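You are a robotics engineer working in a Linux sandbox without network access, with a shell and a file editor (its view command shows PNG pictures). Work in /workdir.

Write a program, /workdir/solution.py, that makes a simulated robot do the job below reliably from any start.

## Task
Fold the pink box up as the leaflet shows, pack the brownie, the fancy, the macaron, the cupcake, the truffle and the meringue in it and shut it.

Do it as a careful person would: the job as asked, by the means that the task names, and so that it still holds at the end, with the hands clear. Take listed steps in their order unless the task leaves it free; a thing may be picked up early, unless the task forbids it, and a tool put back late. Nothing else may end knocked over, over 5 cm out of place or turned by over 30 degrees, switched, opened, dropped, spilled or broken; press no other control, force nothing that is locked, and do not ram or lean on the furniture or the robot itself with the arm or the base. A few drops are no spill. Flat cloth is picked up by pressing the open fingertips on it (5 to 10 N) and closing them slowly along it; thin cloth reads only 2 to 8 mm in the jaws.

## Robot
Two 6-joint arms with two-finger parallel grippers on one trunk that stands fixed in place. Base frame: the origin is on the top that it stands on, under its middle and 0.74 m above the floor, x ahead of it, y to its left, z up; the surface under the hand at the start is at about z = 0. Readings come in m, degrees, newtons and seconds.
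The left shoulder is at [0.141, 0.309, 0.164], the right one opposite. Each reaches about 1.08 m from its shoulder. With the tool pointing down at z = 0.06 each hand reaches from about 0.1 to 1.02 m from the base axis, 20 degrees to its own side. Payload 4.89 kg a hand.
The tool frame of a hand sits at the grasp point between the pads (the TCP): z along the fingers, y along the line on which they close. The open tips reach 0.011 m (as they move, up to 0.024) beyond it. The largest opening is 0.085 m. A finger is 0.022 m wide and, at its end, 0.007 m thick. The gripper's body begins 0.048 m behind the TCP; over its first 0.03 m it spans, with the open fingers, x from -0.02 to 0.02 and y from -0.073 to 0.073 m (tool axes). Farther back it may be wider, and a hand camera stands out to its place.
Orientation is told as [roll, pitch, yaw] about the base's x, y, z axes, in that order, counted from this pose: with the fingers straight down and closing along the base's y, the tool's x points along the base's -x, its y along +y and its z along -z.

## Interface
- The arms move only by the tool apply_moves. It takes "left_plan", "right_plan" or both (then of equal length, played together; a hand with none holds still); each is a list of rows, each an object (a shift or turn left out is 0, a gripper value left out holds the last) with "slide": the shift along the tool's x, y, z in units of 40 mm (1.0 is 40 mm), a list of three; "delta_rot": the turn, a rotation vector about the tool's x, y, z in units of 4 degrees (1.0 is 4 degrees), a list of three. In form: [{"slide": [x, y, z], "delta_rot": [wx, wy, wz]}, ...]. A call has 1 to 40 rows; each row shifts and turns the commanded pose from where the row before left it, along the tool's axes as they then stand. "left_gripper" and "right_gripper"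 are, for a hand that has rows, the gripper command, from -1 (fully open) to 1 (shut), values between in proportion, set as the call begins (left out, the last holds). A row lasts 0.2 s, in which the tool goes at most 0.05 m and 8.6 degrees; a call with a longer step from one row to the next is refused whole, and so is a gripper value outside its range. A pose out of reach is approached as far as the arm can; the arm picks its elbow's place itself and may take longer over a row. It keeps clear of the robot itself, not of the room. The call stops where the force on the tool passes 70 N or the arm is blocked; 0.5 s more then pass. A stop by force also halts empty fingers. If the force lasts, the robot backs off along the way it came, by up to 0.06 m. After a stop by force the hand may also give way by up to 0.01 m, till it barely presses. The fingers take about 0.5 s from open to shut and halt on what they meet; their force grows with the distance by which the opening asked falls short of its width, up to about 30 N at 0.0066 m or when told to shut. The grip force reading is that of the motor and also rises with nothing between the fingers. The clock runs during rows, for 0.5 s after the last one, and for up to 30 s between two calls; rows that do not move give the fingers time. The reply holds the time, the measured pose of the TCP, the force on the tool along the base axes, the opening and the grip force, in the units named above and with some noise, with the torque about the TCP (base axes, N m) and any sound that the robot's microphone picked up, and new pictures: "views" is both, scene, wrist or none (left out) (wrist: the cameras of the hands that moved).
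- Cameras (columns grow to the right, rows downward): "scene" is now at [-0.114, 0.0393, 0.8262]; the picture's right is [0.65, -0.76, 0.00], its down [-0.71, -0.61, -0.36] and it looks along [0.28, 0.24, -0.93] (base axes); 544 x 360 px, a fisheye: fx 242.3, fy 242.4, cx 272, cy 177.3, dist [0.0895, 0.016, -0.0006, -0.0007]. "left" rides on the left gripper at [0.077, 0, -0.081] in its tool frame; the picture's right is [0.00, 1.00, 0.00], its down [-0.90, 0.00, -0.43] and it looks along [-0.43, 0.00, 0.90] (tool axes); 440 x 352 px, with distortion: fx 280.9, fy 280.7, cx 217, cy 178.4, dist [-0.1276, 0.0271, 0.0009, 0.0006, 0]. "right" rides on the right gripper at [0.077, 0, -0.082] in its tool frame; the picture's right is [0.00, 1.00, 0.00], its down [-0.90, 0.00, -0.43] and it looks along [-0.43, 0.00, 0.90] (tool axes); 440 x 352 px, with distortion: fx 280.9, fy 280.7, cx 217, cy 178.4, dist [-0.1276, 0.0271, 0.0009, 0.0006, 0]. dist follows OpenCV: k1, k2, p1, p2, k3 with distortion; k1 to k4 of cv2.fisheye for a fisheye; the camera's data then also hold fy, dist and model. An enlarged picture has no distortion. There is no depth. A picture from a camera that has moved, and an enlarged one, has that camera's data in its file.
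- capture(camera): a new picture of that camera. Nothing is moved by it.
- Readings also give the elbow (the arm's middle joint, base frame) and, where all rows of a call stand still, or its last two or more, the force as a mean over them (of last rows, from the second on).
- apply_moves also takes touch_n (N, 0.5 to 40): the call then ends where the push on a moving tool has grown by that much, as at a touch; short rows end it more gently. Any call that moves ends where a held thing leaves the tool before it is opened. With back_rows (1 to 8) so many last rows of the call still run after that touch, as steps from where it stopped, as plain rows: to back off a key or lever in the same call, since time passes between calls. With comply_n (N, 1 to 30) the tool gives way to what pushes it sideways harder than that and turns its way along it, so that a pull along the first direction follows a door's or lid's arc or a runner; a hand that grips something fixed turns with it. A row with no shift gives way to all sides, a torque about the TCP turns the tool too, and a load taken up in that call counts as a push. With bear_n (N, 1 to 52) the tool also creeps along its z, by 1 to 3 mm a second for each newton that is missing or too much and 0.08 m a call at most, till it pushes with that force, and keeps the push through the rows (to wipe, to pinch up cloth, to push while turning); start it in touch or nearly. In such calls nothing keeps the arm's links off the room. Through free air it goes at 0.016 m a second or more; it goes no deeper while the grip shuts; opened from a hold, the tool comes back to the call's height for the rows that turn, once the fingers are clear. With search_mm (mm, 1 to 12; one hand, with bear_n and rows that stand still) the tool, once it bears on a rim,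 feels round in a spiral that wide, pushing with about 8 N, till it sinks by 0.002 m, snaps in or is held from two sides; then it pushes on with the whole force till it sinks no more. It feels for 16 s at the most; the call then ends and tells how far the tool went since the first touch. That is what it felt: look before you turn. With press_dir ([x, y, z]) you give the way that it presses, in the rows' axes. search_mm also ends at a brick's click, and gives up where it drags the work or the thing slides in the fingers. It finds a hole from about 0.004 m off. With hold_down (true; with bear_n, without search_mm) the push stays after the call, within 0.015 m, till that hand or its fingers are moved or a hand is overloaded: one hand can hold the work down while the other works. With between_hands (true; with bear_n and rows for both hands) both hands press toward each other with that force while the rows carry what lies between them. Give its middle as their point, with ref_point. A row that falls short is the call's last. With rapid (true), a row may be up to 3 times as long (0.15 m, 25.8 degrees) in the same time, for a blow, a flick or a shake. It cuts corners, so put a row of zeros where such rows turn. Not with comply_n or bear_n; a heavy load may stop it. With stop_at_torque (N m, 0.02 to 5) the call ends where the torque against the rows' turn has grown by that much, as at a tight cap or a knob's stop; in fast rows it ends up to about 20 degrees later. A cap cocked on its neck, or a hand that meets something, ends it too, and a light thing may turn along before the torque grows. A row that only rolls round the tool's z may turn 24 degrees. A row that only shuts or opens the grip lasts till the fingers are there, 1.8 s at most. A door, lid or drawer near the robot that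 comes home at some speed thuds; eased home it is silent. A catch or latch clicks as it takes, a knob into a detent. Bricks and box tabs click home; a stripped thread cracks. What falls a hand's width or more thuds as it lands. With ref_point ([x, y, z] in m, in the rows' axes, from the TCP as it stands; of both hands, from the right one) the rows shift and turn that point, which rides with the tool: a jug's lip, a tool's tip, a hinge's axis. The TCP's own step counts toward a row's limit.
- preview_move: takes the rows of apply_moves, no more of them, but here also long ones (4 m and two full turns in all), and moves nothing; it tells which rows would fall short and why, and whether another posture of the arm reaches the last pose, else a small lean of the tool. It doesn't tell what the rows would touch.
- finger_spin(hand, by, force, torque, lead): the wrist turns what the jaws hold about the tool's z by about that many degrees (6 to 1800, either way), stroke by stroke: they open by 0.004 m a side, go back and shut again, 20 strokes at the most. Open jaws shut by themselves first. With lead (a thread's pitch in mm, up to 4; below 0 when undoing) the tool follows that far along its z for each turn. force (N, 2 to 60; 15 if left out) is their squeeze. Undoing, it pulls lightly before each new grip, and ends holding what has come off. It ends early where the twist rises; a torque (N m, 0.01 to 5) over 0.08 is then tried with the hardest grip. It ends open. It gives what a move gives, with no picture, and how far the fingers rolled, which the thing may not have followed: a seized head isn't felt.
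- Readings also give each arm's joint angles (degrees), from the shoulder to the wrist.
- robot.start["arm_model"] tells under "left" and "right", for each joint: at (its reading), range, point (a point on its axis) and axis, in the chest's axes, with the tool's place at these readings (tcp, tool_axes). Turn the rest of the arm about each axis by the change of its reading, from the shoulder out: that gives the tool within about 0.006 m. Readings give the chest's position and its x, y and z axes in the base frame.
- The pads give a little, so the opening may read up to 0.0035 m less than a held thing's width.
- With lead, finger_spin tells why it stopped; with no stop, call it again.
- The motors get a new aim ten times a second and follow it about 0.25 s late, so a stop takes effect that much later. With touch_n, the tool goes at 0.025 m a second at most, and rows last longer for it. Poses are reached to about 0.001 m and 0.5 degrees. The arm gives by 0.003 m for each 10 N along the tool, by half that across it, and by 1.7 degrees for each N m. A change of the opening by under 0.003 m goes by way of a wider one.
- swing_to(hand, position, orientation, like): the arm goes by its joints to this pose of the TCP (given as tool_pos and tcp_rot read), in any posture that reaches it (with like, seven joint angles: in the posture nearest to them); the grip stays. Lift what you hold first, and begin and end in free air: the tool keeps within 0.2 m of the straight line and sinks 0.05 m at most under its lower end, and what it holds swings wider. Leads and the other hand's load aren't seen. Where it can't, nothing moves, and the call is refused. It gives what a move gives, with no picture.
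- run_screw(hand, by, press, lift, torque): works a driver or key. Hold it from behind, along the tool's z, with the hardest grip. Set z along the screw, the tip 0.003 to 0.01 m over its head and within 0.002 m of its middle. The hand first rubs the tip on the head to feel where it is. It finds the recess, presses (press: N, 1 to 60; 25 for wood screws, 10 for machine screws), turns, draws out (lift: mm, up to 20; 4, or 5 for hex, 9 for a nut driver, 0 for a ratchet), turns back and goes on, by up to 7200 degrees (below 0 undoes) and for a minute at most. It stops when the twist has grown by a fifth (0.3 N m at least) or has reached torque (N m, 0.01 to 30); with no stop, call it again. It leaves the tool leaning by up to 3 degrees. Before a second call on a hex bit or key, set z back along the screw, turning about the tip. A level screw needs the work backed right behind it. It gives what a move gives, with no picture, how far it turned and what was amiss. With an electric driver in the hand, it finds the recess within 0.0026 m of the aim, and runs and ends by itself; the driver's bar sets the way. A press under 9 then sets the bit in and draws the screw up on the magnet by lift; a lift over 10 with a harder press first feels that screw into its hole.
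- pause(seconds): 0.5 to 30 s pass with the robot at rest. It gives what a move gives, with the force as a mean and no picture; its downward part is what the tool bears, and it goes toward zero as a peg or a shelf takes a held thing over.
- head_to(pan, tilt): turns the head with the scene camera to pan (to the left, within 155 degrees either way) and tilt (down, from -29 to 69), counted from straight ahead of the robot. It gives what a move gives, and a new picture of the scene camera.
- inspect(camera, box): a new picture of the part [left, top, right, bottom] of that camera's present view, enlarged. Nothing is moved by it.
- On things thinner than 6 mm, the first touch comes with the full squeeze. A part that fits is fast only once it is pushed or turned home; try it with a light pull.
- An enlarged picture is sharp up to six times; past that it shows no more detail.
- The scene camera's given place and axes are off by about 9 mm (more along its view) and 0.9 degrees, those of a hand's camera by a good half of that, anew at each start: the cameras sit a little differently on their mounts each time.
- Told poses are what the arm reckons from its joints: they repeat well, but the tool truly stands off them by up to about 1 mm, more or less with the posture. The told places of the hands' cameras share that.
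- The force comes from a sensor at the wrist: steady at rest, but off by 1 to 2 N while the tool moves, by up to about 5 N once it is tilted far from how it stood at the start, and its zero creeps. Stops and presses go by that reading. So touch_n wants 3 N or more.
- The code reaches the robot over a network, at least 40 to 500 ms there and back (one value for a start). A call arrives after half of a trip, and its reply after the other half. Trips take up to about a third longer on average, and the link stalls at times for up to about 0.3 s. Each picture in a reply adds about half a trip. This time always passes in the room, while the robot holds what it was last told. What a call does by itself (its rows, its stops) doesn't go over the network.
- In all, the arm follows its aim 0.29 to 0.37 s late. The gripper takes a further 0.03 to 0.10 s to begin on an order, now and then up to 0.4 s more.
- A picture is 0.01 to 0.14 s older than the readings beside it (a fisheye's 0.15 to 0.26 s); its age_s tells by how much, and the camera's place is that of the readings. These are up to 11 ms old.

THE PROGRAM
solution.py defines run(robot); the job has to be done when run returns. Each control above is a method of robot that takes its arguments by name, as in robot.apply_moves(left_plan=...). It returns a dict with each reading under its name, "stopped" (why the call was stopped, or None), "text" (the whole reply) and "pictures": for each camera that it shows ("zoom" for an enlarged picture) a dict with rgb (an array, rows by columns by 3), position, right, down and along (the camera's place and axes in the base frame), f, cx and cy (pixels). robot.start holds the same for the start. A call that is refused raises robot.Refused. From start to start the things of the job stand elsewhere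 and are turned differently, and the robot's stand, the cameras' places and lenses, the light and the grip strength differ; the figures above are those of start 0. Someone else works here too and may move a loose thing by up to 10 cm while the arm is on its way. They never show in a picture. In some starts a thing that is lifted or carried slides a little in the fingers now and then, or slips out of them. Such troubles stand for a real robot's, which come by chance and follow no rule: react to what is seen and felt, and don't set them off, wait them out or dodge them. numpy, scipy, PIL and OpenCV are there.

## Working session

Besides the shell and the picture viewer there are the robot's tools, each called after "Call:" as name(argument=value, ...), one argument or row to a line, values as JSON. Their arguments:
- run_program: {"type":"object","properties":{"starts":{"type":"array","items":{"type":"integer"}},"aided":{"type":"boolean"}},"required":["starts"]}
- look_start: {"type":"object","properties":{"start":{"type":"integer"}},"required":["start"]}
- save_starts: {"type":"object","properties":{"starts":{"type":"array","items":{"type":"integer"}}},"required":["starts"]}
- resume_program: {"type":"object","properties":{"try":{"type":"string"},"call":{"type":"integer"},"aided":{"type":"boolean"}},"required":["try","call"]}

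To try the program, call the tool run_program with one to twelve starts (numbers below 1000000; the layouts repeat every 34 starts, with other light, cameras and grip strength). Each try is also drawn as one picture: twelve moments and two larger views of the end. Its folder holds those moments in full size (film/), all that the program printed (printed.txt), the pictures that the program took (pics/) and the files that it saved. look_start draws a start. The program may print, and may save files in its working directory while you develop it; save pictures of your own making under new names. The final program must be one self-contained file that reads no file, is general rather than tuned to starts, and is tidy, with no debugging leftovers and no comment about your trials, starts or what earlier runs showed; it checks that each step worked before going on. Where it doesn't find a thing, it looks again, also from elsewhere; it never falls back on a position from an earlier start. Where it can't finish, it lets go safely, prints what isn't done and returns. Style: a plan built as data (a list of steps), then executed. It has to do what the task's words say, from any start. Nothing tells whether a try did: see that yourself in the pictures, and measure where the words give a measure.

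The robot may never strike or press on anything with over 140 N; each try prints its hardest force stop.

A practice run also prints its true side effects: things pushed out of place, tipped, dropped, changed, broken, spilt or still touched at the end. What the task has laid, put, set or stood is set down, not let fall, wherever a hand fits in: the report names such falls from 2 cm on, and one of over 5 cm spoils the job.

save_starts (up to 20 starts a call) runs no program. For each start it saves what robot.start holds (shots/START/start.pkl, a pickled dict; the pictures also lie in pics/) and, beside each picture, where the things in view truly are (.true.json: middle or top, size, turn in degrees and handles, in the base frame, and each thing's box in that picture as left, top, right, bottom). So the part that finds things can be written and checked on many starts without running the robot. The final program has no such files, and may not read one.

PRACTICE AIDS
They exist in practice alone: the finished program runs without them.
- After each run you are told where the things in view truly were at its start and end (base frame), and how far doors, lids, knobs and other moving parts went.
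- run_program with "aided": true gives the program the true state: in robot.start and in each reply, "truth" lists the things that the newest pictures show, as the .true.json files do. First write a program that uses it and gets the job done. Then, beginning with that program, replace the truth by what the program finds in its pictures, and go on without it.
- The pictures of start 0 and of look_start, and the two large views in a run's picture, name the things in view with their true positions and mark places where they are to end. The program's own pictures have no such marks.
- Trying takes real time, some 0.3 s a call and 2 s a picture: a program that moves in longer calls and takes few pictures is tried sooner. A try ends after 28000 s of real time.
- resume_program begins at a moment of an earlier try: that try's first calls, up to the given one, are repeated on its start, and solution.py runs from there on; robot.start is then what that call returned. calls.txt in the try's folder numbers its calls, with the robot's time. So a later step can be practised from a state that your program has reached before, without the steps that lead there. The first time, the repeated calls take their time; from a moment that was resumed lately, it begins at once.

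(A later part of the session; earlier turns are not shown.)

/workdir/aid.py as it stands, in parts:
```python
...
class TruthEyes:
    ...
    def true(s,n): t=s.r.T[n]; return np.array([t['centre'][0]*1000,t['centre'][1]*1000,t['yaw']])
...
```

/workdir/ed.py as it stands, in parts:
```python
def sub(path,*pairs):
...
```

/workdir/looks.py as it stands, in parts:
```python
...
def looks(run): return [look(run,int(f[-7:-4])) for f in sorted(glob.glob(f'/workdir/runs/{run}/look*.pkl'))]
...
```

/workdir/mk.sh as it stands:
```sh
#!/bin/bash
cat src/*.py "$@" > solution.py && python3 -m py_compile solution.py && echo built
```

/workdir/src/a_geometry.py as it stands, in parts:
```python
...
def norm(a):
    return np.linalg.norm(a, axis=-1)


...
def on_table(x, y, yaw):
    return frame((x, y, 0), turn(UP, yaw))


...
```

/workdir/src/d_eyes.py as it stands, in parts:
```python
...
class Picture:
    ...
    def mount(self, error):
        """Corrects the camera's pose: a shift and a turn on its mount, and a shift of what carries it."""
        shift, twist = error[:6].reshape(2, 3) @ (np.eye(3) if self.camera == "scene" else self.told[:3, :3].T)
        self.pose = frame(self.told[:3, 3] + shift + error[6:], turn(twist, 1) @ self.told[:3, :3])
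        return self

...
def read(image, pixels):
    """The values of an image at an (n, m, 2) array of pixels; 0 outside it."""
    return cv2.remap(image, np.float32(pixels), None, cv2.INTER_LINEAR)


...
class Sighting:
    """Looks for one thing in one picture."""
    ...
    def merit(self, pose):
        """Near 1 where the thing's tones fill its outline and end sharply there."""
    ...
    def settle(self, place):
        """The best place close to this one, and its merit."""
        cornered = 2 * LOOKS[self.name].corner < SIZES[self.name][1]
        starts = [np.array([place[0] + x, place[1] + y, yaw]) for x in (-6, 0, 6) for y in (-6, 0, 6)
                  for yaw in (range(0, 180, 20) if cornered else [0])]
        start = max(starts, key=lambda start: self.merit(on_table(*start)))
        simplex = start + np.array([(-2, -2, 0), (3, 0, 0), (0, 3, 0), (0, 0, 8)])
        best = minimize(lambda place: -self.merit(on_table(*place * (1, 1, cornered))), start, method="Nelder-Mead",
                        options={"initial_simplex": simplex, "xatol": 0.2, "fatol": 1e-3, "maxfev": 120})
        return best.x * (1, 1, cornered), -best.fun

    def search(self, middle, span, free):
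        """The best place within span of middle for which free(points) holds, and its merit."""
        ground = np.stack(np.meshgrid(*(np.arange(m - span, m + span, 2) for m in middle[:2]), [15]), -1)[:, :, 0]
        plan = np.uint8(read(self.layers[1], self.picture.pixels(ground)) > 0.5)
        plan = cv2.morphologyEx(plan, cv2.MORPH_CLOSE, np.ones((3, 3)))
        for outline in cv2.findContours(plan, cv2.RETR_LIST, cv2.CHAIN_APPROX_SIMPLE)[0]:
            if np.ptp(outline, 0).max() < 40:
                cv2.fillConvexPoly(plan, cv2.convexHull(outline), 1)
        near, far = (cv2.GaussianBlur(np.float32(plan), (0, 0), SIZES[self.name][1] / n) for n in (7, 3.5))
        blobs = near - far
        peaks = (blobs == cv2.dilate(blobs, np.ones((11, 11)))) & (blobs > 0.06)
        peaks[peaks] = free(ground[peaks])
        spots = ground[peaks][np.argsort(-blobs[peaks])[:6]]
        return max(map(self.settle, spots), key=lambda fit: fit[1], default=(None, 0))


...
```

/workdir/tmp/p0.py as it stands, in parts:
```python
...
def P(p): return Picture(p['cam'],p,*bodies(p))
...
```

```bash
cd /workdir && cat src/b_motion.py src/c_paths.py
```

```text
# ---------------------------------------------------------------- moving the arms

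FAST, SLOW = 48, 12  # mm in a row of 0.2 s
ROW_TURN = 8.4
ELBOW_ROOM = 950  # how far to either side the arms may swing
LEAFLET_SIZE = np.array([193, 420, 270])
LEAFLET_SLOPE = 33
PARKED = {"left": frame((380, 330, 330), hand_axes(-45)), "right": frame((-250, -260, 300), hand_axes(110))}
ASIDE = {**PARKED, "left": frame((230, 760, 380), hand_axes(20))}


class Arms:
    """Moves the hands, and keeps them clear of the robot and of what is known to stand around."""

    def __init__(self, robot):
        self.robot = robot
        self.reply = robot.start
        self.aim = {h: self.pose(h) for h in HANDS}
        self.width = {h: self.opening(h) for h in HANDS}
        self.leaflet = None  # x, y and yaw of the middle of its front foot
        self.wall = None  # the same, for the wall behind the table
        self.edges = np.zeros((0, 2, 3))
        self.random = np.random.default_rng(0)

    def pose(self, hand):
        axes = Rotation.from_euler("xyz", self.reply[hand + "_tcp_rot"], degrees=True).as_matrix()
        return frame(np.multiply(self.reply[hand + "_tool_pos"], 1000), axes @ FINGERS_DOWN)

    def opening(self, hand):
        return 1000 * self.reply[hand + "_opening"]

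    def force(self, hand):
        return np.array(self.reply[hand + "_wrist_force"])

    def body(self):
        """The capsules of the whole robot as it stands, and their radii."""
        shapes = [arm_shape(h, arm_joints(h, self.pose(h)), self.opening(h))[1][0] for h in HANDS]
        return np.concatenate(shapes + [MAST, FEET]), np.concatenate([RADII + 2, RADII + 2, MAST_RADII, FEET_RADII])

    def in_rows(self, paths):
        """Cuts lists of (pose, pace), run together, into the poses between rows. A repeat is a rest."""
        poses = {h: [self.aim[h]] for h in paths}
        for i in range(max(map(len, paths.values()))):
            steps, count = {}, 1
            for h, path in paths.items():
                goal, pace = path[min(i, len(path) - 1)]
                at = poses[h][-1]
                shift = goal[:3, 3] - at[:3, 3]
                twist = Rotation.from_matrix(at[:3, :3].T @ goal[:3, :3]).as_rotvec(degrees=True)
                steps[h] = at, shift, twist
                count = max(count, int(np.ceil(max(norm(shift) / pace, norm(twist) / ROW_TURN) - 1e-6)))
            for h, (at, shift, twist) in steps.items():
                poses[h] += [frame(at[:3, 3] + shift * t, at[:3, :3] @ turn(twist, t))
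                             for t in np.arange(1, count + 1) / count]
        return {h: np.array(p) for h, p in poses.items()}

    @staticmethod
    def plans(poses):
        return {h + "_plan": [{"slide": (step[:3, 3] / 40).tolist(),
                               "delta_rot": (Rotation.from_matrix(step[:3, :3]).as_rotvec(degrees=True) / 4).tolist()}
                              for step in np.linalg.inv(p[:-1]) @ p[1:]] for h, p in poses.items()}

    def allowed(self, paths):
        """Whether the controller would run these paths to their end."""
        poses = self.in_rows(paths)
        picks = np.unique(np.linspace(0, max(map(len, poses.values())) - 1, 41).round().astype(int))
        return "short" not in self.robot.preview_move(**self.plans({h: p[picks] for h, p in poses.items()}))["text"]

    def move(self, paths, widths=None, patience=4, **options):
        """Runs the paths, and returns all that the robot told on the way.

        The robot also stops where a light grip loses its force. The move then goes on: the
        cameras tell afterward whether the thing is still held.
        """
        poses = self.in_rows(paths)
        self.width.update(widths or {})
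        grips = {h + "_gripper": float(np.clip(1 - 2 * w / WIDEST, -1, 1)) for h, w in (widths or {}).items()}
        told = ""
        for first in range(0, max(map(len, poses.values())) - 1, 40):
            part = {h: poses[h][first:first + 41] for h in paths}
            self.reply = self.robot.apply_moves(**self.plans(part), **grips, **options)
            told += self.reply["text"]
            cut = self.reply["stopped"] or "out of reach" * ("out of reach" in self.reply["text"])
            self.aim.update({h: self.pose(h) if cut else part[h][-1] for h in paths})
            slack = re.search(r"(?:row (\d+).*)?left the tool", cut)
            if slack and patience:
                remaining = {h: [(p, FAST) for p in poses[h][first + int(slack[1] or 1):]] for h in paths}
                return told + self.move(remaining, widths, patience - 1, **options)
            if cut:
                raise Trouble(f"a move was cut short: {cut}")
        return told

    def to_furniture(self, points):
        """How far points stand off the wall and the leaflet. Until these are seen, only the air close by is free."""
        if self.wall is None:
            return np.minimum(580 - points[..., 0], np.maximum(points[..., 2] - LEAFLET_SIZE[2], 240 - points[..., 0]))
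        x, y, z = np.moveaxis(carry(np.linalg.inv(on_table(*self.leaflet)), points), -1, 0)
        depth, length, height = LEAFLET_SIZE
        leaflet = np.maximum.reduce([z * sin(LEAFLET_SLOPE) - x * cos(LEAFLET_SLOPE), x - depth,
                                     np.abs(y) - length / 2, z - height])
        wall = -carry(np.linalg.inv(on_table(*self.wall)), points)[..., 0]
        sides = np.minimum(ELBOW_ROOM, 620 + 1.5 * points[..., 2]) - np.abs(points[..., 1])
        return np.minimum.reduce([leaflet, wall, sides])

    def gaps(self, hand, joints, width):
        """Free space of one arm to the furniture and to the robot for rows of joint angles, and its capsules."""
        capsules = arm_shape(hand, joints, width)[1]
        furniture = self.to_furniture(capsules[:, 3:]) - RADII[3:, None]
        return furniture.min((1, 2)), body_clearance(joints, capsules), capsules

    def room(self, hand, joints, width):
        furniture, body, capsules = self.gaps(hand, joints, width)
        return np.minimum(furniture, body), capsules

    def clearances(self, joints, widths):
        """Free space for rows of twelve joint angles: five columns for hard things, four for table and box."""
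        hard, low, shapes = [], [], []
        for h, part in zip(HANDS, np.split(np.atleast_2d(joints), 2, 1)):
            *gaps, capsules = self.gaps(h, part, widths[h])
            shapes.append(capsules)
            hard += gaps
            low += [(capsules[:, 5:, :, 2] - RADII[5:, None]).min((1, 2)) - 50,
                    capsule_gaps(capsules[:, 5:], RADII[5:], self.edges, 0).min((1, 2), initial=99)]
        return np.stack(hard + [capsule_gaps(shapes[0], RADII, shapes[1], RADII).min((1, 2))] + low, 1)

    def joints(self, poses):
        return np.concatenate([arm_joints(h, poses.get(h, self.aim[h])) for h in HANDS])

    def room_alone(self, hand, poses, width, parked=PARKED):
        """Free space of one arm at each of these poses, with the other one out of the way."""
        gaps, capsules = self.room(hand, arm_joints(hand, poses), width)
        other = arm_shape(OTHER[hand], arm_joints(OTHER[hand], parked[OTHER[hand]]), 0)[1]
        return np.minimum(gaps, capsule_gaps(capsules, RADII, other, RADII).min((1, 2)) + 10)

    def route(self, start, goal, widths, moving, margin):
        """Joint angles that lead from start to goal through free space: two random trees that meet."""
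        ends = np.array([start, goal])
        tight = self.clearances(ends, widths) - 3
        growth = (margin - 28) / 60 * np.repeat(["left" in moving, "right" in moving, 1, 0], (2, 2, 1, 4))

        def reach(a, b):
            line = np.linspace(a, b, int(np.abs(b - a).max() / 2.5) + 2)
            away = np.abs(line[:, None] - ends).max(-1, keepdims=True)
            need = np.minimum((tight + growth * away).min(1), margin)
            blocked = (self.clearances(line, widths) < need).any(1)
            return line[max(blocked.argmax() - 2, 0)] if blocked.any() else b

        if reach(start, goal) is goal:
            return [start, goal]
        spread = np.tile([20, 14, 18, 25, 18, 45], 2) * np.repeat([h in moving for h in HANDS], 6)
        trees = [[[start]], [[goal]]]
        for attempt in range(1500):
            target = start + (goal - start) * np.repeat(self.random.random(2), 6)
            target = target + spread * self.random.normal(size=12) * self.random.uniform(0.1, min(0.3 + attempt / 50, 1.5))
            if attempt % 3 == 2 and attempt > 30:
                open_air = frame(self.random.uniform((150, -200, 120), (380, 330, 330)), FINGERS_DOWN)
                hand = self.random.choice(list(moving))
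                target[6 * HANDS.index(hand):][:5] = arm_joints(hand, open_air)[:5]
            for tree in trees[::1 if attempt % 2 else -1]:
                branch = min(tree, key=lambda b: norm(b[-1] - target))
                target = reach(branch[-1], target)
                tree.append(branch + [target])
            if trees[0][-1][-1] is trees[1][-1][-1]:
                break
        else:
            raise Trouble("no free way for the arms")
        way = trees[0][-1] + trees[1][-1][-2::-1]
        for share in (1, 0.5, 1, 0.5, 0.25, 1, 0.15):
            for i in range(len(way) - 2, 0, -1):
                point = way[i] + share * ((way[i - 1] + way[i + 1]) / 2 - way[i])
                if reach(way[i - 1], point) is point and reach(way[i + 1], point) is point:
                    way[i:i + 1] = [] if share == 1 else [point]
        return way

    def travel(self, goals, widths=None):
        """Takes hands through the air to poses."""
        for h in goals:
            if norm(self.pose(h)[:3, 3] - self.aim[h][:3, 3]) > 2.5 and norm(self.force(h)) < 6:
                self.aim[h] = self.pose(h)
        planned = {**self.width, **(widths or {})}
        start, goal = self.joints({}), self.joints(goals)
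        if self.clearances(goal, planned)[0, :5].min() < -10:
            raise Trouble("no room for the hand")
        for margin in (28, 36, 44, 30, 52, 60):
            way = self.route(start, goal, planned, goals, margin)
            line = np.concatenate([np.linspace(a, b, int(np.abs(b - a).max() * 4) + 2) for a, b in zip(way, way[1:])])
            poses = {h: arm_shape(h, part, 0)[0] for h, part in zip(HANDS, np.split(line, 2, 1)) if h in goals}
            cost = 0
            for p in poses.values():
                steps = np.linalg.inv(p[:-1]) @ p[1:]
                twist = np.degrees(Rotation.from_matrix(steps[:, :3, :3]).magnitude())
                cost = np.maximum(cost, np.maximum(norm(steps[:, :3, 3]) / FAST, twist / ROW_TURN))
            cost = np.append(0, np.cumsum(cost))
            picks = [0]
            while cost[-1] - cost[picks[-1]] > 1:
                picks.append(np.searchsorted(cost, cost[picks[-1]] + 1) - 1)
            paths = {h: [(p, FAST) for p in [*poses[h][picks[1:]], goals[h]]] for h in goals}
            if self.allowed(paths):
                return self.move(paths, widths)
        raise Trouble("the controller allows no way for the arms")


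# ---------------------------------------------------------------- fingertip paths, in the box frame

CREEP_TIME = 4.5  # a crease that is kept bent this long springs back less
SPRING_BACK = 66


def crease_plane(name, along, axes):
    """A panel's length, and the pose that has the fingertip's near face s beyond its crease, z up."""
    panel = PANELS[name]
    out = np.array([*panel.outward, 0.0])
    length = (np.subtract(panel.outline, panel.crease) @ panel.outward).max()
    origin = np.array([*panel.crease, 0]) + np.abs(np.cross(UP, out)) * along
    origin = origin + out * tip_extent(axes, out) + UP * tip_extent(axes, UP)
    return length, lambda s, z: tip_pose(origin + out * s + UP * z, axes)


def lift_strokes(name, along, axes):
    """Rubs a flat panel's edge up off the table, then goes under it again and takes it to 55 degrees."""
    length, at = crease_plane(name, along, axes)
    r = length - 6
    first = [(at(length + 5, z), pace) for z, pace in ((75, FAST), (12, 32), (3, 4.5), (-1.2, 1.1), (-1.2, 1))]
    first += [(at(r, -1.2), 2.3), (at(r, -1.2), SLOW)]
    first += [(at(r * cos(a), r * sin(a)), SLOW) for a in range(5, 46, 5)]
    first += [(at(length + 6, 30), SLOW), (at(length + 6, 9), SLOW), (at(length + 6, 1.5), 4)]
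    second = [(at(r, 1.5), 4.5)] + [(at(r * cos(a), r * sin(a) - min(a / 3, 6)), SLOW) for a in range(10, 56, 9)]
    return [first, second]


def fold_strokes(name, along, bend):
    """Lifts a flat panel and bends it over so far that it springs back to about upright."""
    axes = hand_axes(0)
    length, at = crease_plane(name, along, axes)
    first, second = lift_strokes(name, along, axes)
    for a, r in np.linspace((72, 0.68 * length), (bend, 0.85 * length), 8):
        second.append((at(r * cos(a) + CARD / 2 * sin(a), r * sin(a) + CARD / 2 * (1 - cos(a))), SLOW))
    return [first, second, [(at(-25, 0.8 * length), 16), (at(-5, length + 25), 24)]]


def ear_grasp(name, yaw, angle):
    """The pose that pinches an ear from above, with the ear turned in by an angle."""
    panel = PANELS[name]
    side, end = np.sign(panel.crease[0]), panel.outward[1]
    angles = {panel.parent: 90}
    upright = panel_poses(angles)[name]
    pinch = tip_pose(carry(upright, (side * 139, end * 125, 0)), hand_axes(yaw))
    return panel_poses({**angles, name: angle})[name] @ np.linalg.inv(upright) @ pinch


def ear_strokes(name, yaw, start, bend):
    """Goes down astride an ear, twists it in about its crease, and eases it back."""
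    def twist(a, b):
        return [(ear_grasp(name, yaw, angle), 20) for angle in np.linspace(a, b, int(abs(b - a) / 8.3) + 2)]

    over, back = twist(start, bend), twist(bend, bend - SPRING_BACK)
    return [[(raised(over[0][0], 40), FAST), over[0]], over, back, [back[-1]] * 2 + [(raised(back[-1][0], 50), 25)]]


def front_strokes():
    """Lifts the inner wall's edge, then stands it and the front wall up as one."""
    def at(s, z, lean):
        return hook_pose("front wall", 0, s, z, lean, 180)

    first, second = lift_strokes("inner wall", 0, hand_axes(270))
    arc = [(at(100 * cos(a), 100 * sin(a) - min(a / 6, 12), np.interp(a, (60, 108), (0, 20))), SLOW)
           for a in range(6, 109, 6)]
    return [first, second[:1] + arc, [(at(10, 100, 12), 20), (at(50, 125, 4), FAST)]]


ROLL_WIDTHS = 32, 20


def roll_strokes(crest):
    """One open finger rolls the inner wall over, close to its creases; the other backs the front wall."""
    def at(s, z, lean, width=ROLL_WIDTHS[0]):
        to_middle = width / 2 * np.array([0, -cos(lean), sin(lean)])
        return tip_pose((0, PANELS["front wall"].crease[1] + s, z) + to_middle, hand_axes(0, lean, 90), width)

    over = [(at(s, min(z, crest), 28), 14) for s, z in ((85, 45), (50, 66), (25, 76), (8, 72), (4, 60))]
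    down = [(at(s, min(z, crest), lean, ROLL_WIDTHS[1]), 5) for s, z, lean in
            ((4, 55, 28), (4, 49, 28), (2, 44, 28), (1, 41, 20), (1, 35, 10), (1, 27, 0), (1, 12, 0))]
    return [[(at(125, 110, 28), FAST), (at(130, 32, 28), 32)] + over, down]


def wall_grasp(along, z, yaw=0, lean=0):
    """Shut fingertips at the rolled front wall."""
    return tip_pose((along, 77, z), hand_axes(yaw, lean, 90))


def hook_pose(name, along, s, z, lean, yaw=0, width=0):
    """The fingertips' leading corner s beyond a crease and z up, the wrist leaning outward."""
    panel = PANELS[name]
    out = np.array([*panel.outward, 0.0])
    toward = atan2(out[1], out[0])
    corner = np.array([*panel.crease, 0]) + np.abs(np.cross(UP, out)) * along + out * s + UP * z
    middle = corner + FINGERTIPS[0] * (out * cos(lean) - UP * sin(lean))
    return tip_pose(middle, hand_axes(toward + yaw, lean, toward), width)


def hook_strokes(name, along, bend):
    """Goes under a panel that stands out over the table's edge and bends it over."""
    def at(s, z, lean=16):
        return hook_pose(name, along, s, z, lean)

    over = [(at(34 * cos(a) + CARD / 2 * sin(a), 34 * sin(a) + CARD / 2 * (1 - cos(a)),
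                np.interp(a, (40, 130), (16, 0))), SLOW) for a in np.linspace(0, bend, 12)]
    return [[(at(54, 75), FAST), (at(54, 12), 32), (at(54, -24), 6)], [(at(37, -24), 6)] + over,
            [(at(44 * cos(bend - 35), 44 * sin(bend - 35), 0), 16), (at(75 * cos(bend - 66), 75, 0), 24)]]


def at_back(s, z, width=0):
    return hook_pose("back wall", 0, s, z, 22, 0, width)


def at_front(y, z, lean=12):
    return hook_pose("front wall", -20, y - PANELS["front wall"].crease[1], z, lean, 180)


def over_hinge(first, last):
    """Pushes the lid down from one slope to another."""
    return [(at_back(-96 * cos(slope), 53.6 + 96 * sin(slope)), 12)
            for slope in np.linspace(first, last, int(abs(first - last) / 7) + 2)]


def lid_stroke():
    """Swings the lid up from below, and over till its wings are between the sides."""
    return ([(at_back(246, 75), FAST), (at_back(246, -25), 25), (at_back(193, -25), 12)]
            + [(at_back(r * cos(a), r * sin(a)), 28) for a, r in np.linspace((0, 190), (90, 150), 10)]
            + over_hinge(83, 41))


def tuck_strokes():
    """Hand, stroke and opening: the right hand backs the box, the left one steers the flap in."""
    wide = 70
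    return [
        ("right", over_hinge(41, 21), 0),
        ("left", [(at_front(76, 108, 18), 12)], 0),
        ("right", over_hinge(21, 34) + [(at_back(20, 85), 25)], 0),
        ("right", [(at_back(20, 85, wide), 12)] * 2 + [(at_back(20, 42, wide), 22), (at_back(0, 42, wide), 5)], wide),
        ("left", [(at_front(y, z), 5) for y, z in ((83, 99), (74, 90), (64, 82), (64, 82), (65, 70), (66, 58.5))], 0),
        ("left", [(at_front(84, 62), 7), (at_front(84, 102), 25), (at_front(45, 102), 25),
                  (at_front(45, 80, 4), 12), (at_front(45, 52.5, 0), 5)], 0),
    ]
```

```bash
cd /workdir && cat dev.py log.py looks.py pr.sh dry.sh ed.py load.py res.py tmp/q1.py tmp/q4.py tmp/v.py
```

```text
# ---- dev helpers (truth printing)
np.set_printoptions(precision=1,suppress=True,linewidth=200)
class Spy:
    def __init__(s,robot,quiet=False):
        s.r=robot; s.start=robot.start; s.Refused=robot.Refused; s.T={}; s.seen=[]; s.quiet=quiet; s.last={}
        if 'left_tool_pos' not in s.start: s.start=robot.pause(seconds=.5)
        s.note(s.start)
    def note(s,r):
        if r.get('truth'): s.seen=[t['name'] for t in r['truth']]
        for t in r.get('truth') or []: s.T[t['name']]=t
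        return r
    def place(s):
        x=s.T['pink box']; return np.array([x['centre'][0]*1000,x['centre'][1]*1000,x['yaw']%360-180])
    def angles(s): return {k[9:]:t['now'] for k,t in s.T.items() if 'now' in t and k.startswith('pink box')}
    def moved(s,k):
        v=s.T[k]['now']
        if abs(v-s.last.get(k,0))>0.9: s.last[k]=v; return True
    def state(s):
        if 'pink box' not in s.T: return ''
        ab=lambda k:''.join(w[0] for w in k[9:].split())
        return ('' if 'pink box' in s.seen else '?')+f"B{s.place()} t{s.T['pink box']['tilt']} "+' '.join(f"{ab(k)}={s.T[k]['now']:.0f}" for k in s.seen if 'now' in s.T[k] and s.moved(k))
    def show(s,r,k):
        if s.quiet and not r['stopped'] and 'heard' not in r['text']: return
        ex=[l for l in r['text'].split('\n') if not l.startswith(('left_','right_','chest','head','time_s','right joints','left joints','pictures'))]
        if ex: print('  !!',[e[:70] for e in ex])
        o=''.join(f" {h[0].upper()}{len(k[h+'_plan']) if h+'_plan' in k else ''} o{r[h+'_opening']*1000:.1f} g{r[h+'_grasp_force']:.1f} F{[round(f) for f in r[h+'_wrist_force']]}" for h in ('left','right') if h+'_plan' in k)
        print(' '.join((f"{r['time_s']:.0f}"+o.replace(', ',',')+' '+s.state()).split()))
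    def apply_moves(s,**k):
        r=s.note(s.r.apply_moves(**k)); s.show(r,k); return r
    def pause(s,**k):
        r=s.note(s.r.pause(**k)); s.show(r,k); return r
    def preview_move(s,**k):
        r=s.r.preview_move(**k)
        if 'short' in r['text']: print('  preview:',re.sub(r'row (\d+, )+','',r['text'])[:110].replace('\n',' '))
        return r
    def __getattr__(s,n):
        f=getattr(s.r,n); return lambda **k:s.note(f(**k))

# ---- dev: real eyes, with their errors printed and their pictures saved
import pickle,time
ab=lambda k:''.join(w[0] for w in k.split())
_Picture,_Eyes,SHOTS=Picture,Eyes,[]
class Picture(_Picture):
    def __init__(s,cam,shot,*a):
        super().__init__(cam,shot,*a); A=JOB[0].arms
        SHOTS.append({**shot,'rgb':cv2.imencode('.png',shot['rgb'])[1],'cam':cam,'poses':{h:A.pose(h) for h in HANDS},'widths':{h:A.opening(h) for h in HANDS}})
class Eyes(_Eyes):
    n=0
    def record(s,tag,**k):
        R=s.robot; s.n+=1; pickle.dump(dict(tag=tag,pics=SHOTS[:],truth=dict(R.T),place=R.place() if R.T else s.place,angles=R.angles(),est=(s.place,s.angles,s.sweets),mounts=s.mounts,tables=s.tables,fixed=s.fixed,worked=s.worked,furn=(s.arms.leaflet,s.arms.wall),t=s.arms.reply['time_s'],**k),open(f'look{s.n:03d}.pkl','wb')); SHOTS.clear()
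    def err(s,n):
        t=s.robot.T.get(n)
        if n not in s.sweets or not t: return np.full(3,np.nan) if t or n not in s.sweets else np.zeros(3)
        e=s.sweets[n]-(t['centre'][0]*1000,t['centre'][1]*1000,t['yaw']); per={'brownie':180,'fancy':90}.get(n); e[2]=(e[2]+per/2)%per-per/2 if per else 0; return e
    def berr(s): return s.place-s.robot.place() if s.robot.T else np.zeros(3)
    def see_surroundings(s):
        try: super().see_surroundings()
        finally: s.record('survey'); print(f' #{s.n} around',s.berr(),' '.join(f'{norm(s.err(n)[:2]):.0f}' for n in SWEETS))
    def see_box(s,*names):
        g=s.place,dict(s.angles)
        try: super().see_box(*names)
        finally:
            s.record('box',name=names,guess=g); e=s.berr(); A=s.robot.angles()
            if set(names)&s.worked or norm(e*(1,1,2))>3.5 or s.quality[0]<.6: print(f' #{s.n} {s.arms.reply["time_s"]:.0f}s',e if A else s.place,f'q{s.quality[0]:.2f}',*[f"{ab(n)}{s.angles[n]:.0f}"+(f"/{A.get(n,0):.0f}" if A else '') for n in names])
    def see_sweet(s,n):
        g=s.sweets[n]; r=super().see_sweet(n); s.record('sweet',name=n,guess=g)
        if not norm(s.err(n)*(1,1,.5))<3.6 or s.quality[0]<.65: print(f' #{s.n} {n} z{s.arms.aim["left"][2,3]:.0f}',s.err(n),f'q{s.quality[0]:.2f}')
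        return r
    def holds(s,n,in_hand):
        r=super().holds(n,in_hand); s.record('held',name=n,in_hand=in_hand); t=s.robot.T.get(n); z=t['foot_top_z'][0]*1000 if t else 99
        if not r or z<6 or s.quality[0]<.6 or s.quality[1]>2: print(f' #{s.n} holds {n} {r} q{s.quality[0]:.2f} slip{s.quality[1]} z{z:.0f} o{s.arms.opening("left"):.1f} g{s.arms.reply["left_grasp_force"]}')
        return r
_run,_co,JOB=run,carry_out,[None]
def carry_out(job,step):
    JOB[0]=job; job.robot.quiet=not step.goal.startswith(LOUD); return _co(job,step)
def run(robot): _run(Spy(robot,True))
LOUD=('none',)
import pickle,glob,cv2,numpy as np
def look(run,n):
    d=pickle.load(open(glob.glob(f'/workdir/runs/{run}/look{n:03d}.pkl')[0],'rb'))
    for p in d['pics']: p['rgb']=cv2.imdecode(p['rgb'],1)
    return d
def looks(run): return [look(run,int(f[-7:-4])) for f in sorted(glob.glob(f'/workdir/runs/{run}/look*.pkl'))]
def mont(ims,cols,out='/workdir/tmp/m.png',w=None):
    if w: ims=[cv2.resize(i,None,fx=w/i.shape[1],fy=w/i.shape[1],interpolation=cv2.INTER_AREA) for i in ims]
    H=max(i.shape[0] for i in ims);W=max(i.shape[1] for i in ims); M=np.zeros(((len(ims)+cols-1)//cols*H,cols*W,3),np.uint8)
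    for k,i in enumerate(ims): M[k//cols*H:k//cols*H+i.shape[0],k%cols*W:k%cols*W+i.shape[1]]=i if i.ndim==3 else i[...,None]
    cv2.imwrite(out,M[...,::-1])
#!/bin/bash
# compact print of a run's output
grep -vE "^  !! \['(stops so far|hardest press)[^']*'(, 'stops so far[^']*')?\]$" runs/$1*/printed.txt | sed -E 's/ t0//; s/\. +/ /g; s/\.\]/]/; s/\[ +/[/' | cut -c1-${2:-190}
export OMP_NUM_THREADS=1; cd /workdir
(timeout 560 python3 tmp/dry.py 0 1 2 3 4 5 6 7 8 9 10 11 > tmp/a.txt 2>&1 &  timeout 560 python3 tmp/dry.py 12 13 14 15 16 17 18 19 21 22 23 > tmp/b.txt 2>&1; wait); cat tmp/a.txt tmp/b.txt | cut -c1-230
def sub(path,*pairs):
    s=open('/workdir/'+path).read()
    for a,b in zip(pairs[::2],pairs[1::2]):
        if isinstance(a,tuple):
            i=s.index(a[0]); j=s.index(a[1],i) if a[1] else len(s); s=s[:i]+b+s[j:]
        else:
            assert s.count(a)>=1,('missing',a); s=s.replace(a,b)
    open('/workdir/'+path,'w').write(s)
import sys,glob,time,pickle,itertools; sys.path.insert(0,'/workdir')
for _f in sorted(glob.glob('/workdir/src/*.py'))+['/workdir/dev.py']: exec(compile(open(_f).read(),_f,'exec'))
# ---- dev: resume helper
def resumed(robot,leaflet=(300,-250,0),wall=590):
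    R=Spy(robot); job=Job(R); E=job.eyes; E.cam=R.capture(camera='scene')['pictures']['scene']
    for h in HANDS: R.capture(camera=h)
    job.arms.leaflet=leaflet; job.arms.wall=(wall,0,0); E.sync(); return job,R,job.arms,E
def fine(R,names):
    R.state=lambda: f'B{R.place()} t{R.T["pink box"]["tilt"]} '+' '.join(f"{R.T['pink box '+n]['now']:.1f}" if 'pink box '+n in R.seen else '?' for n in names)
"""replay of see_box on logged runs"""
exec(open('/workdir/tmp/p0.py').read()); import types; ab=lambda k:''.join(w[0] for w in k.split())
for r in sys.argv[1:]:
    E=Eyes(None,types.SimpleNamespace()); out=[]; errs=[]; t=time.time(); Q=[]
    for i,d in enumerate(looks(r)):
        if d['tag']!='box': continue
        E.box_views=lambda:[P(p).mount(d['mounts'][p['cam']]) for p in d['pics']]; E.fixed=d['fixed']; E.worked=d['worked']; E.place,E.angles=d['guess']; names=d['name']
        try: E.see_box(*names)
        except Trouble: out.append(f'{i+1}!')
        e=E.place-d['place']; errs.append(e); Q.append(E.quality[0])
        bad=[n for n in names if abs(E.angles[n]-d['angles'].get(n,0))>3]
        if bad: out.append(f"{i+1}:"+','.join(f"{ab(n)}{E.angles[n]:.0f}/{d['angles'].get(n,0):.0f}" for n in bad))
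    print(r,'mean',np.median(errs,0),'sd',np.std(errs,0),f'q{np.median(Q):.2f} min{min(Q):.2f} {(time.time()-t)/len(errs):.1f}s',' '.join(out),flush=True)
exec(open('/workdir/tmp/p0.py').read()); ims=[]; true=lambda t:np.array([t['centre'][0]*1000,t['centre'][1]*1000,t['yaw']])
for a in sys.argv[1:]:
    if '_' in a: r=a; continue
    d=look(r,int(a)); n=d['name']; p=P(d['pics'][0]).mount(d['mounts']['left']); S=Sighting(n,p,d['tables']['left']); t=d['truth'].get(n); T=true(t) if t else d.get('guess',d['pics'][0]['poses']['left'][:3,3]); pl,m=S.search(T,100,lambda q:q[:,0]>-999)
    pose=raised(on_table(*T),t['foot_top_z'][0]*1000 if t else 0); print(a,n,pl,round(m,2),T,round(S.merit(pose),2)); im=np.uint8(p.rgb)
    for q,col in ((pose,(0,255,0)),(on_table(*pl) if m else pose,(255,0,0))): cv2.polylines(im,[np.int32(np.round(cv2.convexHull(np.float32(p.pixels(carry(q,S.body))))[:,0]))],True,col)
    ims+=[im,np.uint8(255*np.dstack([S.layers[2],S.layers[1],S.layers[1]]).clip(0,1))]
mont(ims,4)
"""v.py run n.k[t] ... : overlay of the estimate (or the truth, t) on picture k of look n"""
exec(open('/workdir/tmp/p0.py').read())
r=sys.argv[1]; ims=[]
for a in sys.argv[2:]:
    if '_' in a: r=a; continue
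    n,k=(a.rstrip('tn').split('.')+['0'])[:2]
    d=look(r,int(n)); p=P(d['pics'][int(k)]); p.mount(d['mounts'][p.camera]); im=np.uint8(cv2.resize(p.rgb,None,fx=2,fy=2)) if a[-1]=='n' else draw(p,d['est'][0],d['angles'] if a[-1]=='t' else d['est'][1]); cv2.putText(im,a,(10,40),0,1.3,(255,255,255),3); ims.append(im[:870])
mont(ims,3,w=640)
```

```bash
cd /workdir && cat tmp/p0.py && python3 - <<'E'
from ed import sub
sub('looks.py',"    return d\n","    if 'mounts' in d: d['mounts']={k:np.append(v,np.zeros(9-len(v))) for k,v in d['mounts'].items()}\n    return d\n")
E
export OMP_NUM_THREADS=1; (python3 tmp/q1.py 057_start3 057_start19 > tmp/a.txt 2>&1 & python3 tmp/q1.py 057_start5 057_start13 > tmp/b.txt 2>&1; wait); cat tmp/a.txt tmp/b.txt; python3 tmp/q4.py 057_start5 71 057_start19 95
```

```text
exec(open('/workdir/load.py').read())
from looks import look,looks,mont
def bodies(p):
    C=[arm_shape(h,arm_joints(h,p['poses'][h]),p['widths'][h])[1][0] for h in HANDS]
    return np.concatenate(C+[MAST,FEET]),np.concatenate([RADII+2,RADII+2,MAST_RADII,FEET_RADII])
def P(p): return Picture(p['cam'],p,*bodies(p))
def calib(pics,place):
    cams=list(MOUNT_ERROR)
    def model(v):
        for p in pics: p.mount(v[3:].reshape(3,6)[cams.index(p.camera)])
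        return box_poses(v[:3],{})
    v=fit_rim(pics,model,np.append(place,np.zeros(18)),np.concatenate([(50,50,10),*MOUNT_ERROR.values()]),(35,20,10,5,3,3)); model(v)
    return v[:3],dict(zip(cams,v[3:].reshape(3,6)))
def draw(p,place,angles,k=2):
    im=cv2.resize(p.rgb.clip(0,255).astype(np.uint8),None,fx=k,fy=k); poses=box_poses(place,angles); m=match_rim(p,poses,3.5)
    for q,s in zip(p.pixels(each(poses[RIM_PANEL[m.chosen]],m.faces)),m.support): cv2.circle(im,tuple(int(round(v)) for v in (q+.5)*k-.5),2,(0,255,0) if s>.6 else (255,255,0) if s>.25 else (255,0,0),-1)
    return im
RUNS=['046_start3','049_start12','049_start17']+['056_start%d'%n for n in (0,3,4,13,14,19,21)]
057_start3 mean [0.1 0.3 0.2] sd [0.6 0.6 0.2] q0.93 min0.86 0.4s 40:rbe95/92
057_start19 mean [ 1.1 -0.3 -0. ] sd [0.7 0.6 0.2] q0.95 min0.83 0.2s 
057_start5 mean [ 1.2  2.5 -0.5] sd [0.9 0.8 0.3] q0.93 min0.67 0.3s 23:rfe95/92 45:fw45/0 52:llw91/94 58:rlw100/95 116:l90/93
057_start13 mean [-0.5  1.7 -0.5] sd [0.2 0.2 0. ] q0.95 min0.90 0.2s 
71 brownie [274.5 123.3 161.6] 0.55 [ 277.  119. -112.] 0.87
95 cupcake [ 167.4 -243.6    0. ] 0.89 [ 168. -244.   16.] 0.87
```

View /workdir/tmp/m.png

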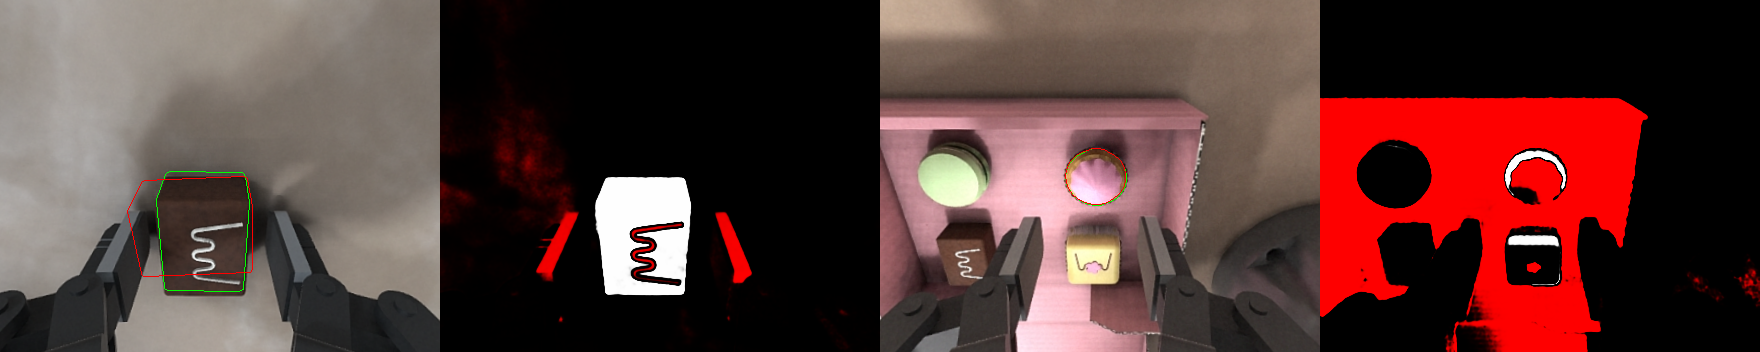

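```bash
cd /workdir && python3 - <<'E'
from ed import sub
sub('src/d_eyes.py',("        starts = [np.array([place[0] + x","    def search(self, middle"),'''        fits = []
        for _ in range(3):
            starts = [np.array([place[0] + x, place[1] + y, yaw + 7 * len(fits)]) for x in (-6, 0, 6) for y in (-6, 0, 6)
                      for yaw in (range(0, 180, 20) if cornered else [0])]
            start = max(starts, key=lambda start: self.merit(on_table(*start)))
            simplex = start + np.array([(-2, -2, 0), (3, 0, 0), (0, 3, 0), (0, 0, 8)])
            best = minimize(lambda place: -self.merit(on_table(*place * (1, 1, cornered))), start, method="Nelder-Mead",
                            options={"initial_simplex": simplex, "xatol": 0.2, "fatol": 1e-3, "maxfev": 120})
            place = best.x * (1, 1, cornered)
            fits.append((place, -best.fun))
            if not 0.2 < -best.fun < 0.8:
                break
        return max(fits, key=lambda fit: fit[1])

''')
E
cat > tmp/q5.py <<'E'
"""replay of see_sweet"""
exec(open('/workdir/tmp/p0.py').read()); true=lambda t:np.array([t['centre'][0]*1000,t['centre'][1]*1000,t['yaw']])
for r in sys.argv[1:]:
    out=[];E=[];t0=time.time()
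    for i,d in enumerate(looks(r)):
        if d['tag']!='sweet' or d['name'] not in d['truth']: continue
        n=d['name']; p=P(d['pics'][-1]).mount(d['mounts']['left']); S=Sighting(n,p,d['tables']['left']); pl,m=S.search(d['guess'],160,lambda q:q[:,0]>-999)
        if pl is None: out.append(f'{i+1}:{n} none'); continue
        e=pl-true(d['truth'][n]); per={'brownie':180,'fancy':90}.get(n); e[2]=(e[2]+per/2)%per-per/2 if per else 0; E.append(m)
        if norm(e*(1,1,.5))>3.5 or m<.7: out.append(f'{i+1}:{n}{e}q{m:.2f}')
    if E: print(r,len(E),f'q{np.median(E):.2f} {(time.time()-t0)/len(E):.2f}s',*out)
E
export OMP_NUM_THREADS=1; python3 tmp/q5.py 057_start5 057_start19 057_start3; python3 tmp/p13.py | tail -8 | cut -c1-300
```

```text
057_start5 24 q1.02 0.12s
057_start19 24 q1.08 0.13s 95:cupcake[13.8 -0.2  0. ]q0.81Traceback (most recent call last):
  File "/workdir/tmp/p13.py", line 9, in <module>
    p=P(d['p']).mount(d['cal']['scene'] if d['cal'] else np.zeros(6))
  File "/workdir/src/d_eyes.py", line 21, in mount
    self.pose = frame(self.told[:3, 3] + shift + error[6:], turn(twist, 1) @ self.told[:3, :3])
                      ~~~~~~~~~~~~~~~~~~~~~~~~~^~~~~~~~~~~
ValueError: operands could not be broadcast together with shapes (3,) (0,) 
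```

```bash
cd /workdir && bash dry.sh
```

```text
0 611 16s v8 ls[31,43,24,52] lid[38,42,12,72]
1 581 11s v8 lid[65,42,12,106]
2 573 10s v8 lid[88,42,12,110]
3 592 10s v8 lid[91,42,12,124]
4 596 12s v8 folding[16,91,352,33] ASIDE lid[79,42,12,131]
5 573 10s v8 lid[91,42,12,171]
6 579 11s v8 lid[76,42,12,119]
7 576 9s v8 lid[70,42,12,108]
8 576 12s v8 lid[70,42,12,103]
9 584 11s v8 lid[46,42,12,87]
10 570 11s v8 lid[62,42,12,111]
11 581 12s v8 lid[91,42,12,145]
12 581 12s v8 lid[38,42,12,69]
13 589 13s v8 ASIDE lid[91,42,12,160]
14 605 15s v8 lid[91,42,12,167]
15 575 9s v8 lid[91,42,12,161]
16 572 10s v8 lid[91,42,12,161]
17 593 12s v8 lid[55,42,12,98]
18 574 13s v8 lid[76,42,12,117]
19 578 12s v8 lid[59,42,12,98]
21 601 10s v8 ASIDE lid[78,42,12,114]
22 569 9s v8 lid[87,42,12,138]
23 592 11s v8 ASIDE lid[91,42,12,139]
```

```bash
cd /workdir && python3 - <<'E'
from ed import sub
sub('src/d_eyes.py',("        fits = []\n        for _ in range(3):","            start = max(starts"),'''        shifts, yaws = ((-6, 0, 6), range(0, 180, 20)) if cornered else (range(-12, 13, 4), [0])
        fits = []
        for again in range(3):
            starts = [np.array([place[0] + x, place[1] + y, yaw + 7 * again]) for x in shifts for y in shifts for yaw in yaws]
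''')
sub('tmp/p13.py',"mount(d['cal']['scene'] if d['cal'] else np.zeros(6))","mount(np.append(d['cal']['scene'] if d['cal'] else np.zeros(6),[0,0,0]))")
E
export OMP_NUM_THREADS=1; python3 tmp/q5.py 057_start5 057_start19; python3 tmp/p13.py | tail -8 | cut -c1-300; ./mk.sh dev.py log.py
```

```text
057_start5 24 q1.02 0.15s
057_start19 24 q1.08 0.15s
built
Traceback (most recent call last):
  File "/workdir/tmp/p13.py", line 13, in <module>
    p=P(d['p']).mount(d['cal']['left']); n=d['name']
  File "/workdir/src/d_eyes.py", line 21, in mount
    self.pose = frame(self.told[:3, 3] + shift + error[6:], turn(twist, 1) @ self.told[:3, :3])
                      ~~~~~~~~~~~~~~~~~~~~~~~~~^~~~~~~~~~~
ValueError: operands could not be broadcast together with shapes (3,) (0,) 
```

```bash
cd /workdir && ls runs/057_start5 | grep -v look | head; ls runs/057_start5/film; ./pr.sh 057_start5 | head -60
```

```text
calls.txt
film
film.png
pics
printed.txt
solution.py
00_0s.png
01_40s.png
02_84s.png
03_110s.png
04_157s.png
05_222s.png
06_307s.png
07_429s.png
08_598s.png
09_698s.png
10_823s.png
11_950s.png
 #1 around [11.5 -4.6 -1.3] 24 20 19 22 35 31
 #2 around [0.1  2.4 -0.5] 4 5 4 3 7 7
 #6 123s [0.3  2.8 -0.4] q0.89 ls94/94
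  !! ['stops so far: 1, the hardest at 70 N', 'stopped in row 17 (right hand): the force on the tool passed its limit']
162 R32 o0.0 g17.5 F[0,-1,3] B[99 -187 7] ls=90 lfe=-41 lbe=-42
Could not fold the right side: a move was cut short: stopped in row 17 (right hand): the force on the tool passed its limit at 70 N (the readings are from after the stop); the commanded pose
 #12 around [-1.7  3.7 -0.5] 4 5 4 3 7 7
 #13 175s [1.2  2.5 -0.8] q0.96 ls90/90 lfe-42/-41 lbe-48/-42 rs0/0
 #15 211s [1.3  1.8 -0.8] q0.89 rs95/95
 #23 274s [-0.1  3.3 -0.1] q0.82 rfe96/92
 #27 313s [-0.1  2.4 -1 ] q0.76 lbe92/92
 #31 337s [2.4  3.5 -0.5] q0.85
 #32 337s [2.5  3.3 -0.5] q0.86 lfe-43/-41
 #35 372s [2 3.5 -0 ] q0.74 lfe93/91
 #36 372s [2.1  3.5 -0 ] q0.74 rbe-44/-45
 #37 384s [2.5  3.7 -0.1] q0.68
 #38 392s [2.5  3.8 -0.1] q0.74
 #39 413s [2.9  3.4 -0.7] q0.78 rbe92/92
 #40 421s [2.9  3.4 -0.8] q0.86
 #41 424s [2.9  3.3 -0.8] q0.87
 #42 428s [2.9  3.3 -0.8] q0.87
 #43 436s [1.1  3.2 -0.9] q0.88
 #45 460s [0.9  2.4 -0.9] q0.85 fw45/0
  !! ['stops so far: 1, the hardest at 70 N', 'stopped in row 4 (left hand): the held thing left the tool; the comman']
487 L4 o6.3 g3.1 F[0,-1,1] B[105 -182 -36] iw=96 fw=90 wt=84 rfe=90 lfe=90 rs=91 rbe=91
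  !! ['heard: click, click', 'stops so far: 1, the hardest at 70 N']
493 L5 o0.0 g11.0 F[-1,1,8] B[107 -182 -36] wt=88 iw=91
 #48 502s [0.8  3.2 -0.6] q0.92
 #49 505s [1.1  3.7 -0.6] q0.91
 #51 521s [1.8  1.7 -0.5] q0.56
 #52 542s [1.9  0.8 -0.5] q0.55 llw91/94
 #57 572s [2.2  2.5 -0 ] q0.47
 #58 593s [2.5  2.9 -0.5] q0.59 rlw99/95
 #59 603s [2.3  2.6 -0.6] q0.90
 #60 606s [2.4  2.6 -0.6] q0.88
 #61 610s [2.5  2.9 -0.6] q0.89
 #64 642s [1.6  1.8 -0.2] q0.75 lf54/51
 #71 brownie z26 [-3.4   4.6 -89 ] q0.57
 #116 940s [0.9  1.3 -0.4] q0.80 l90/93
 #117 949s [0.8  2 -0.5] q0.85 l91/93
The box is folded, packed and shut.
```

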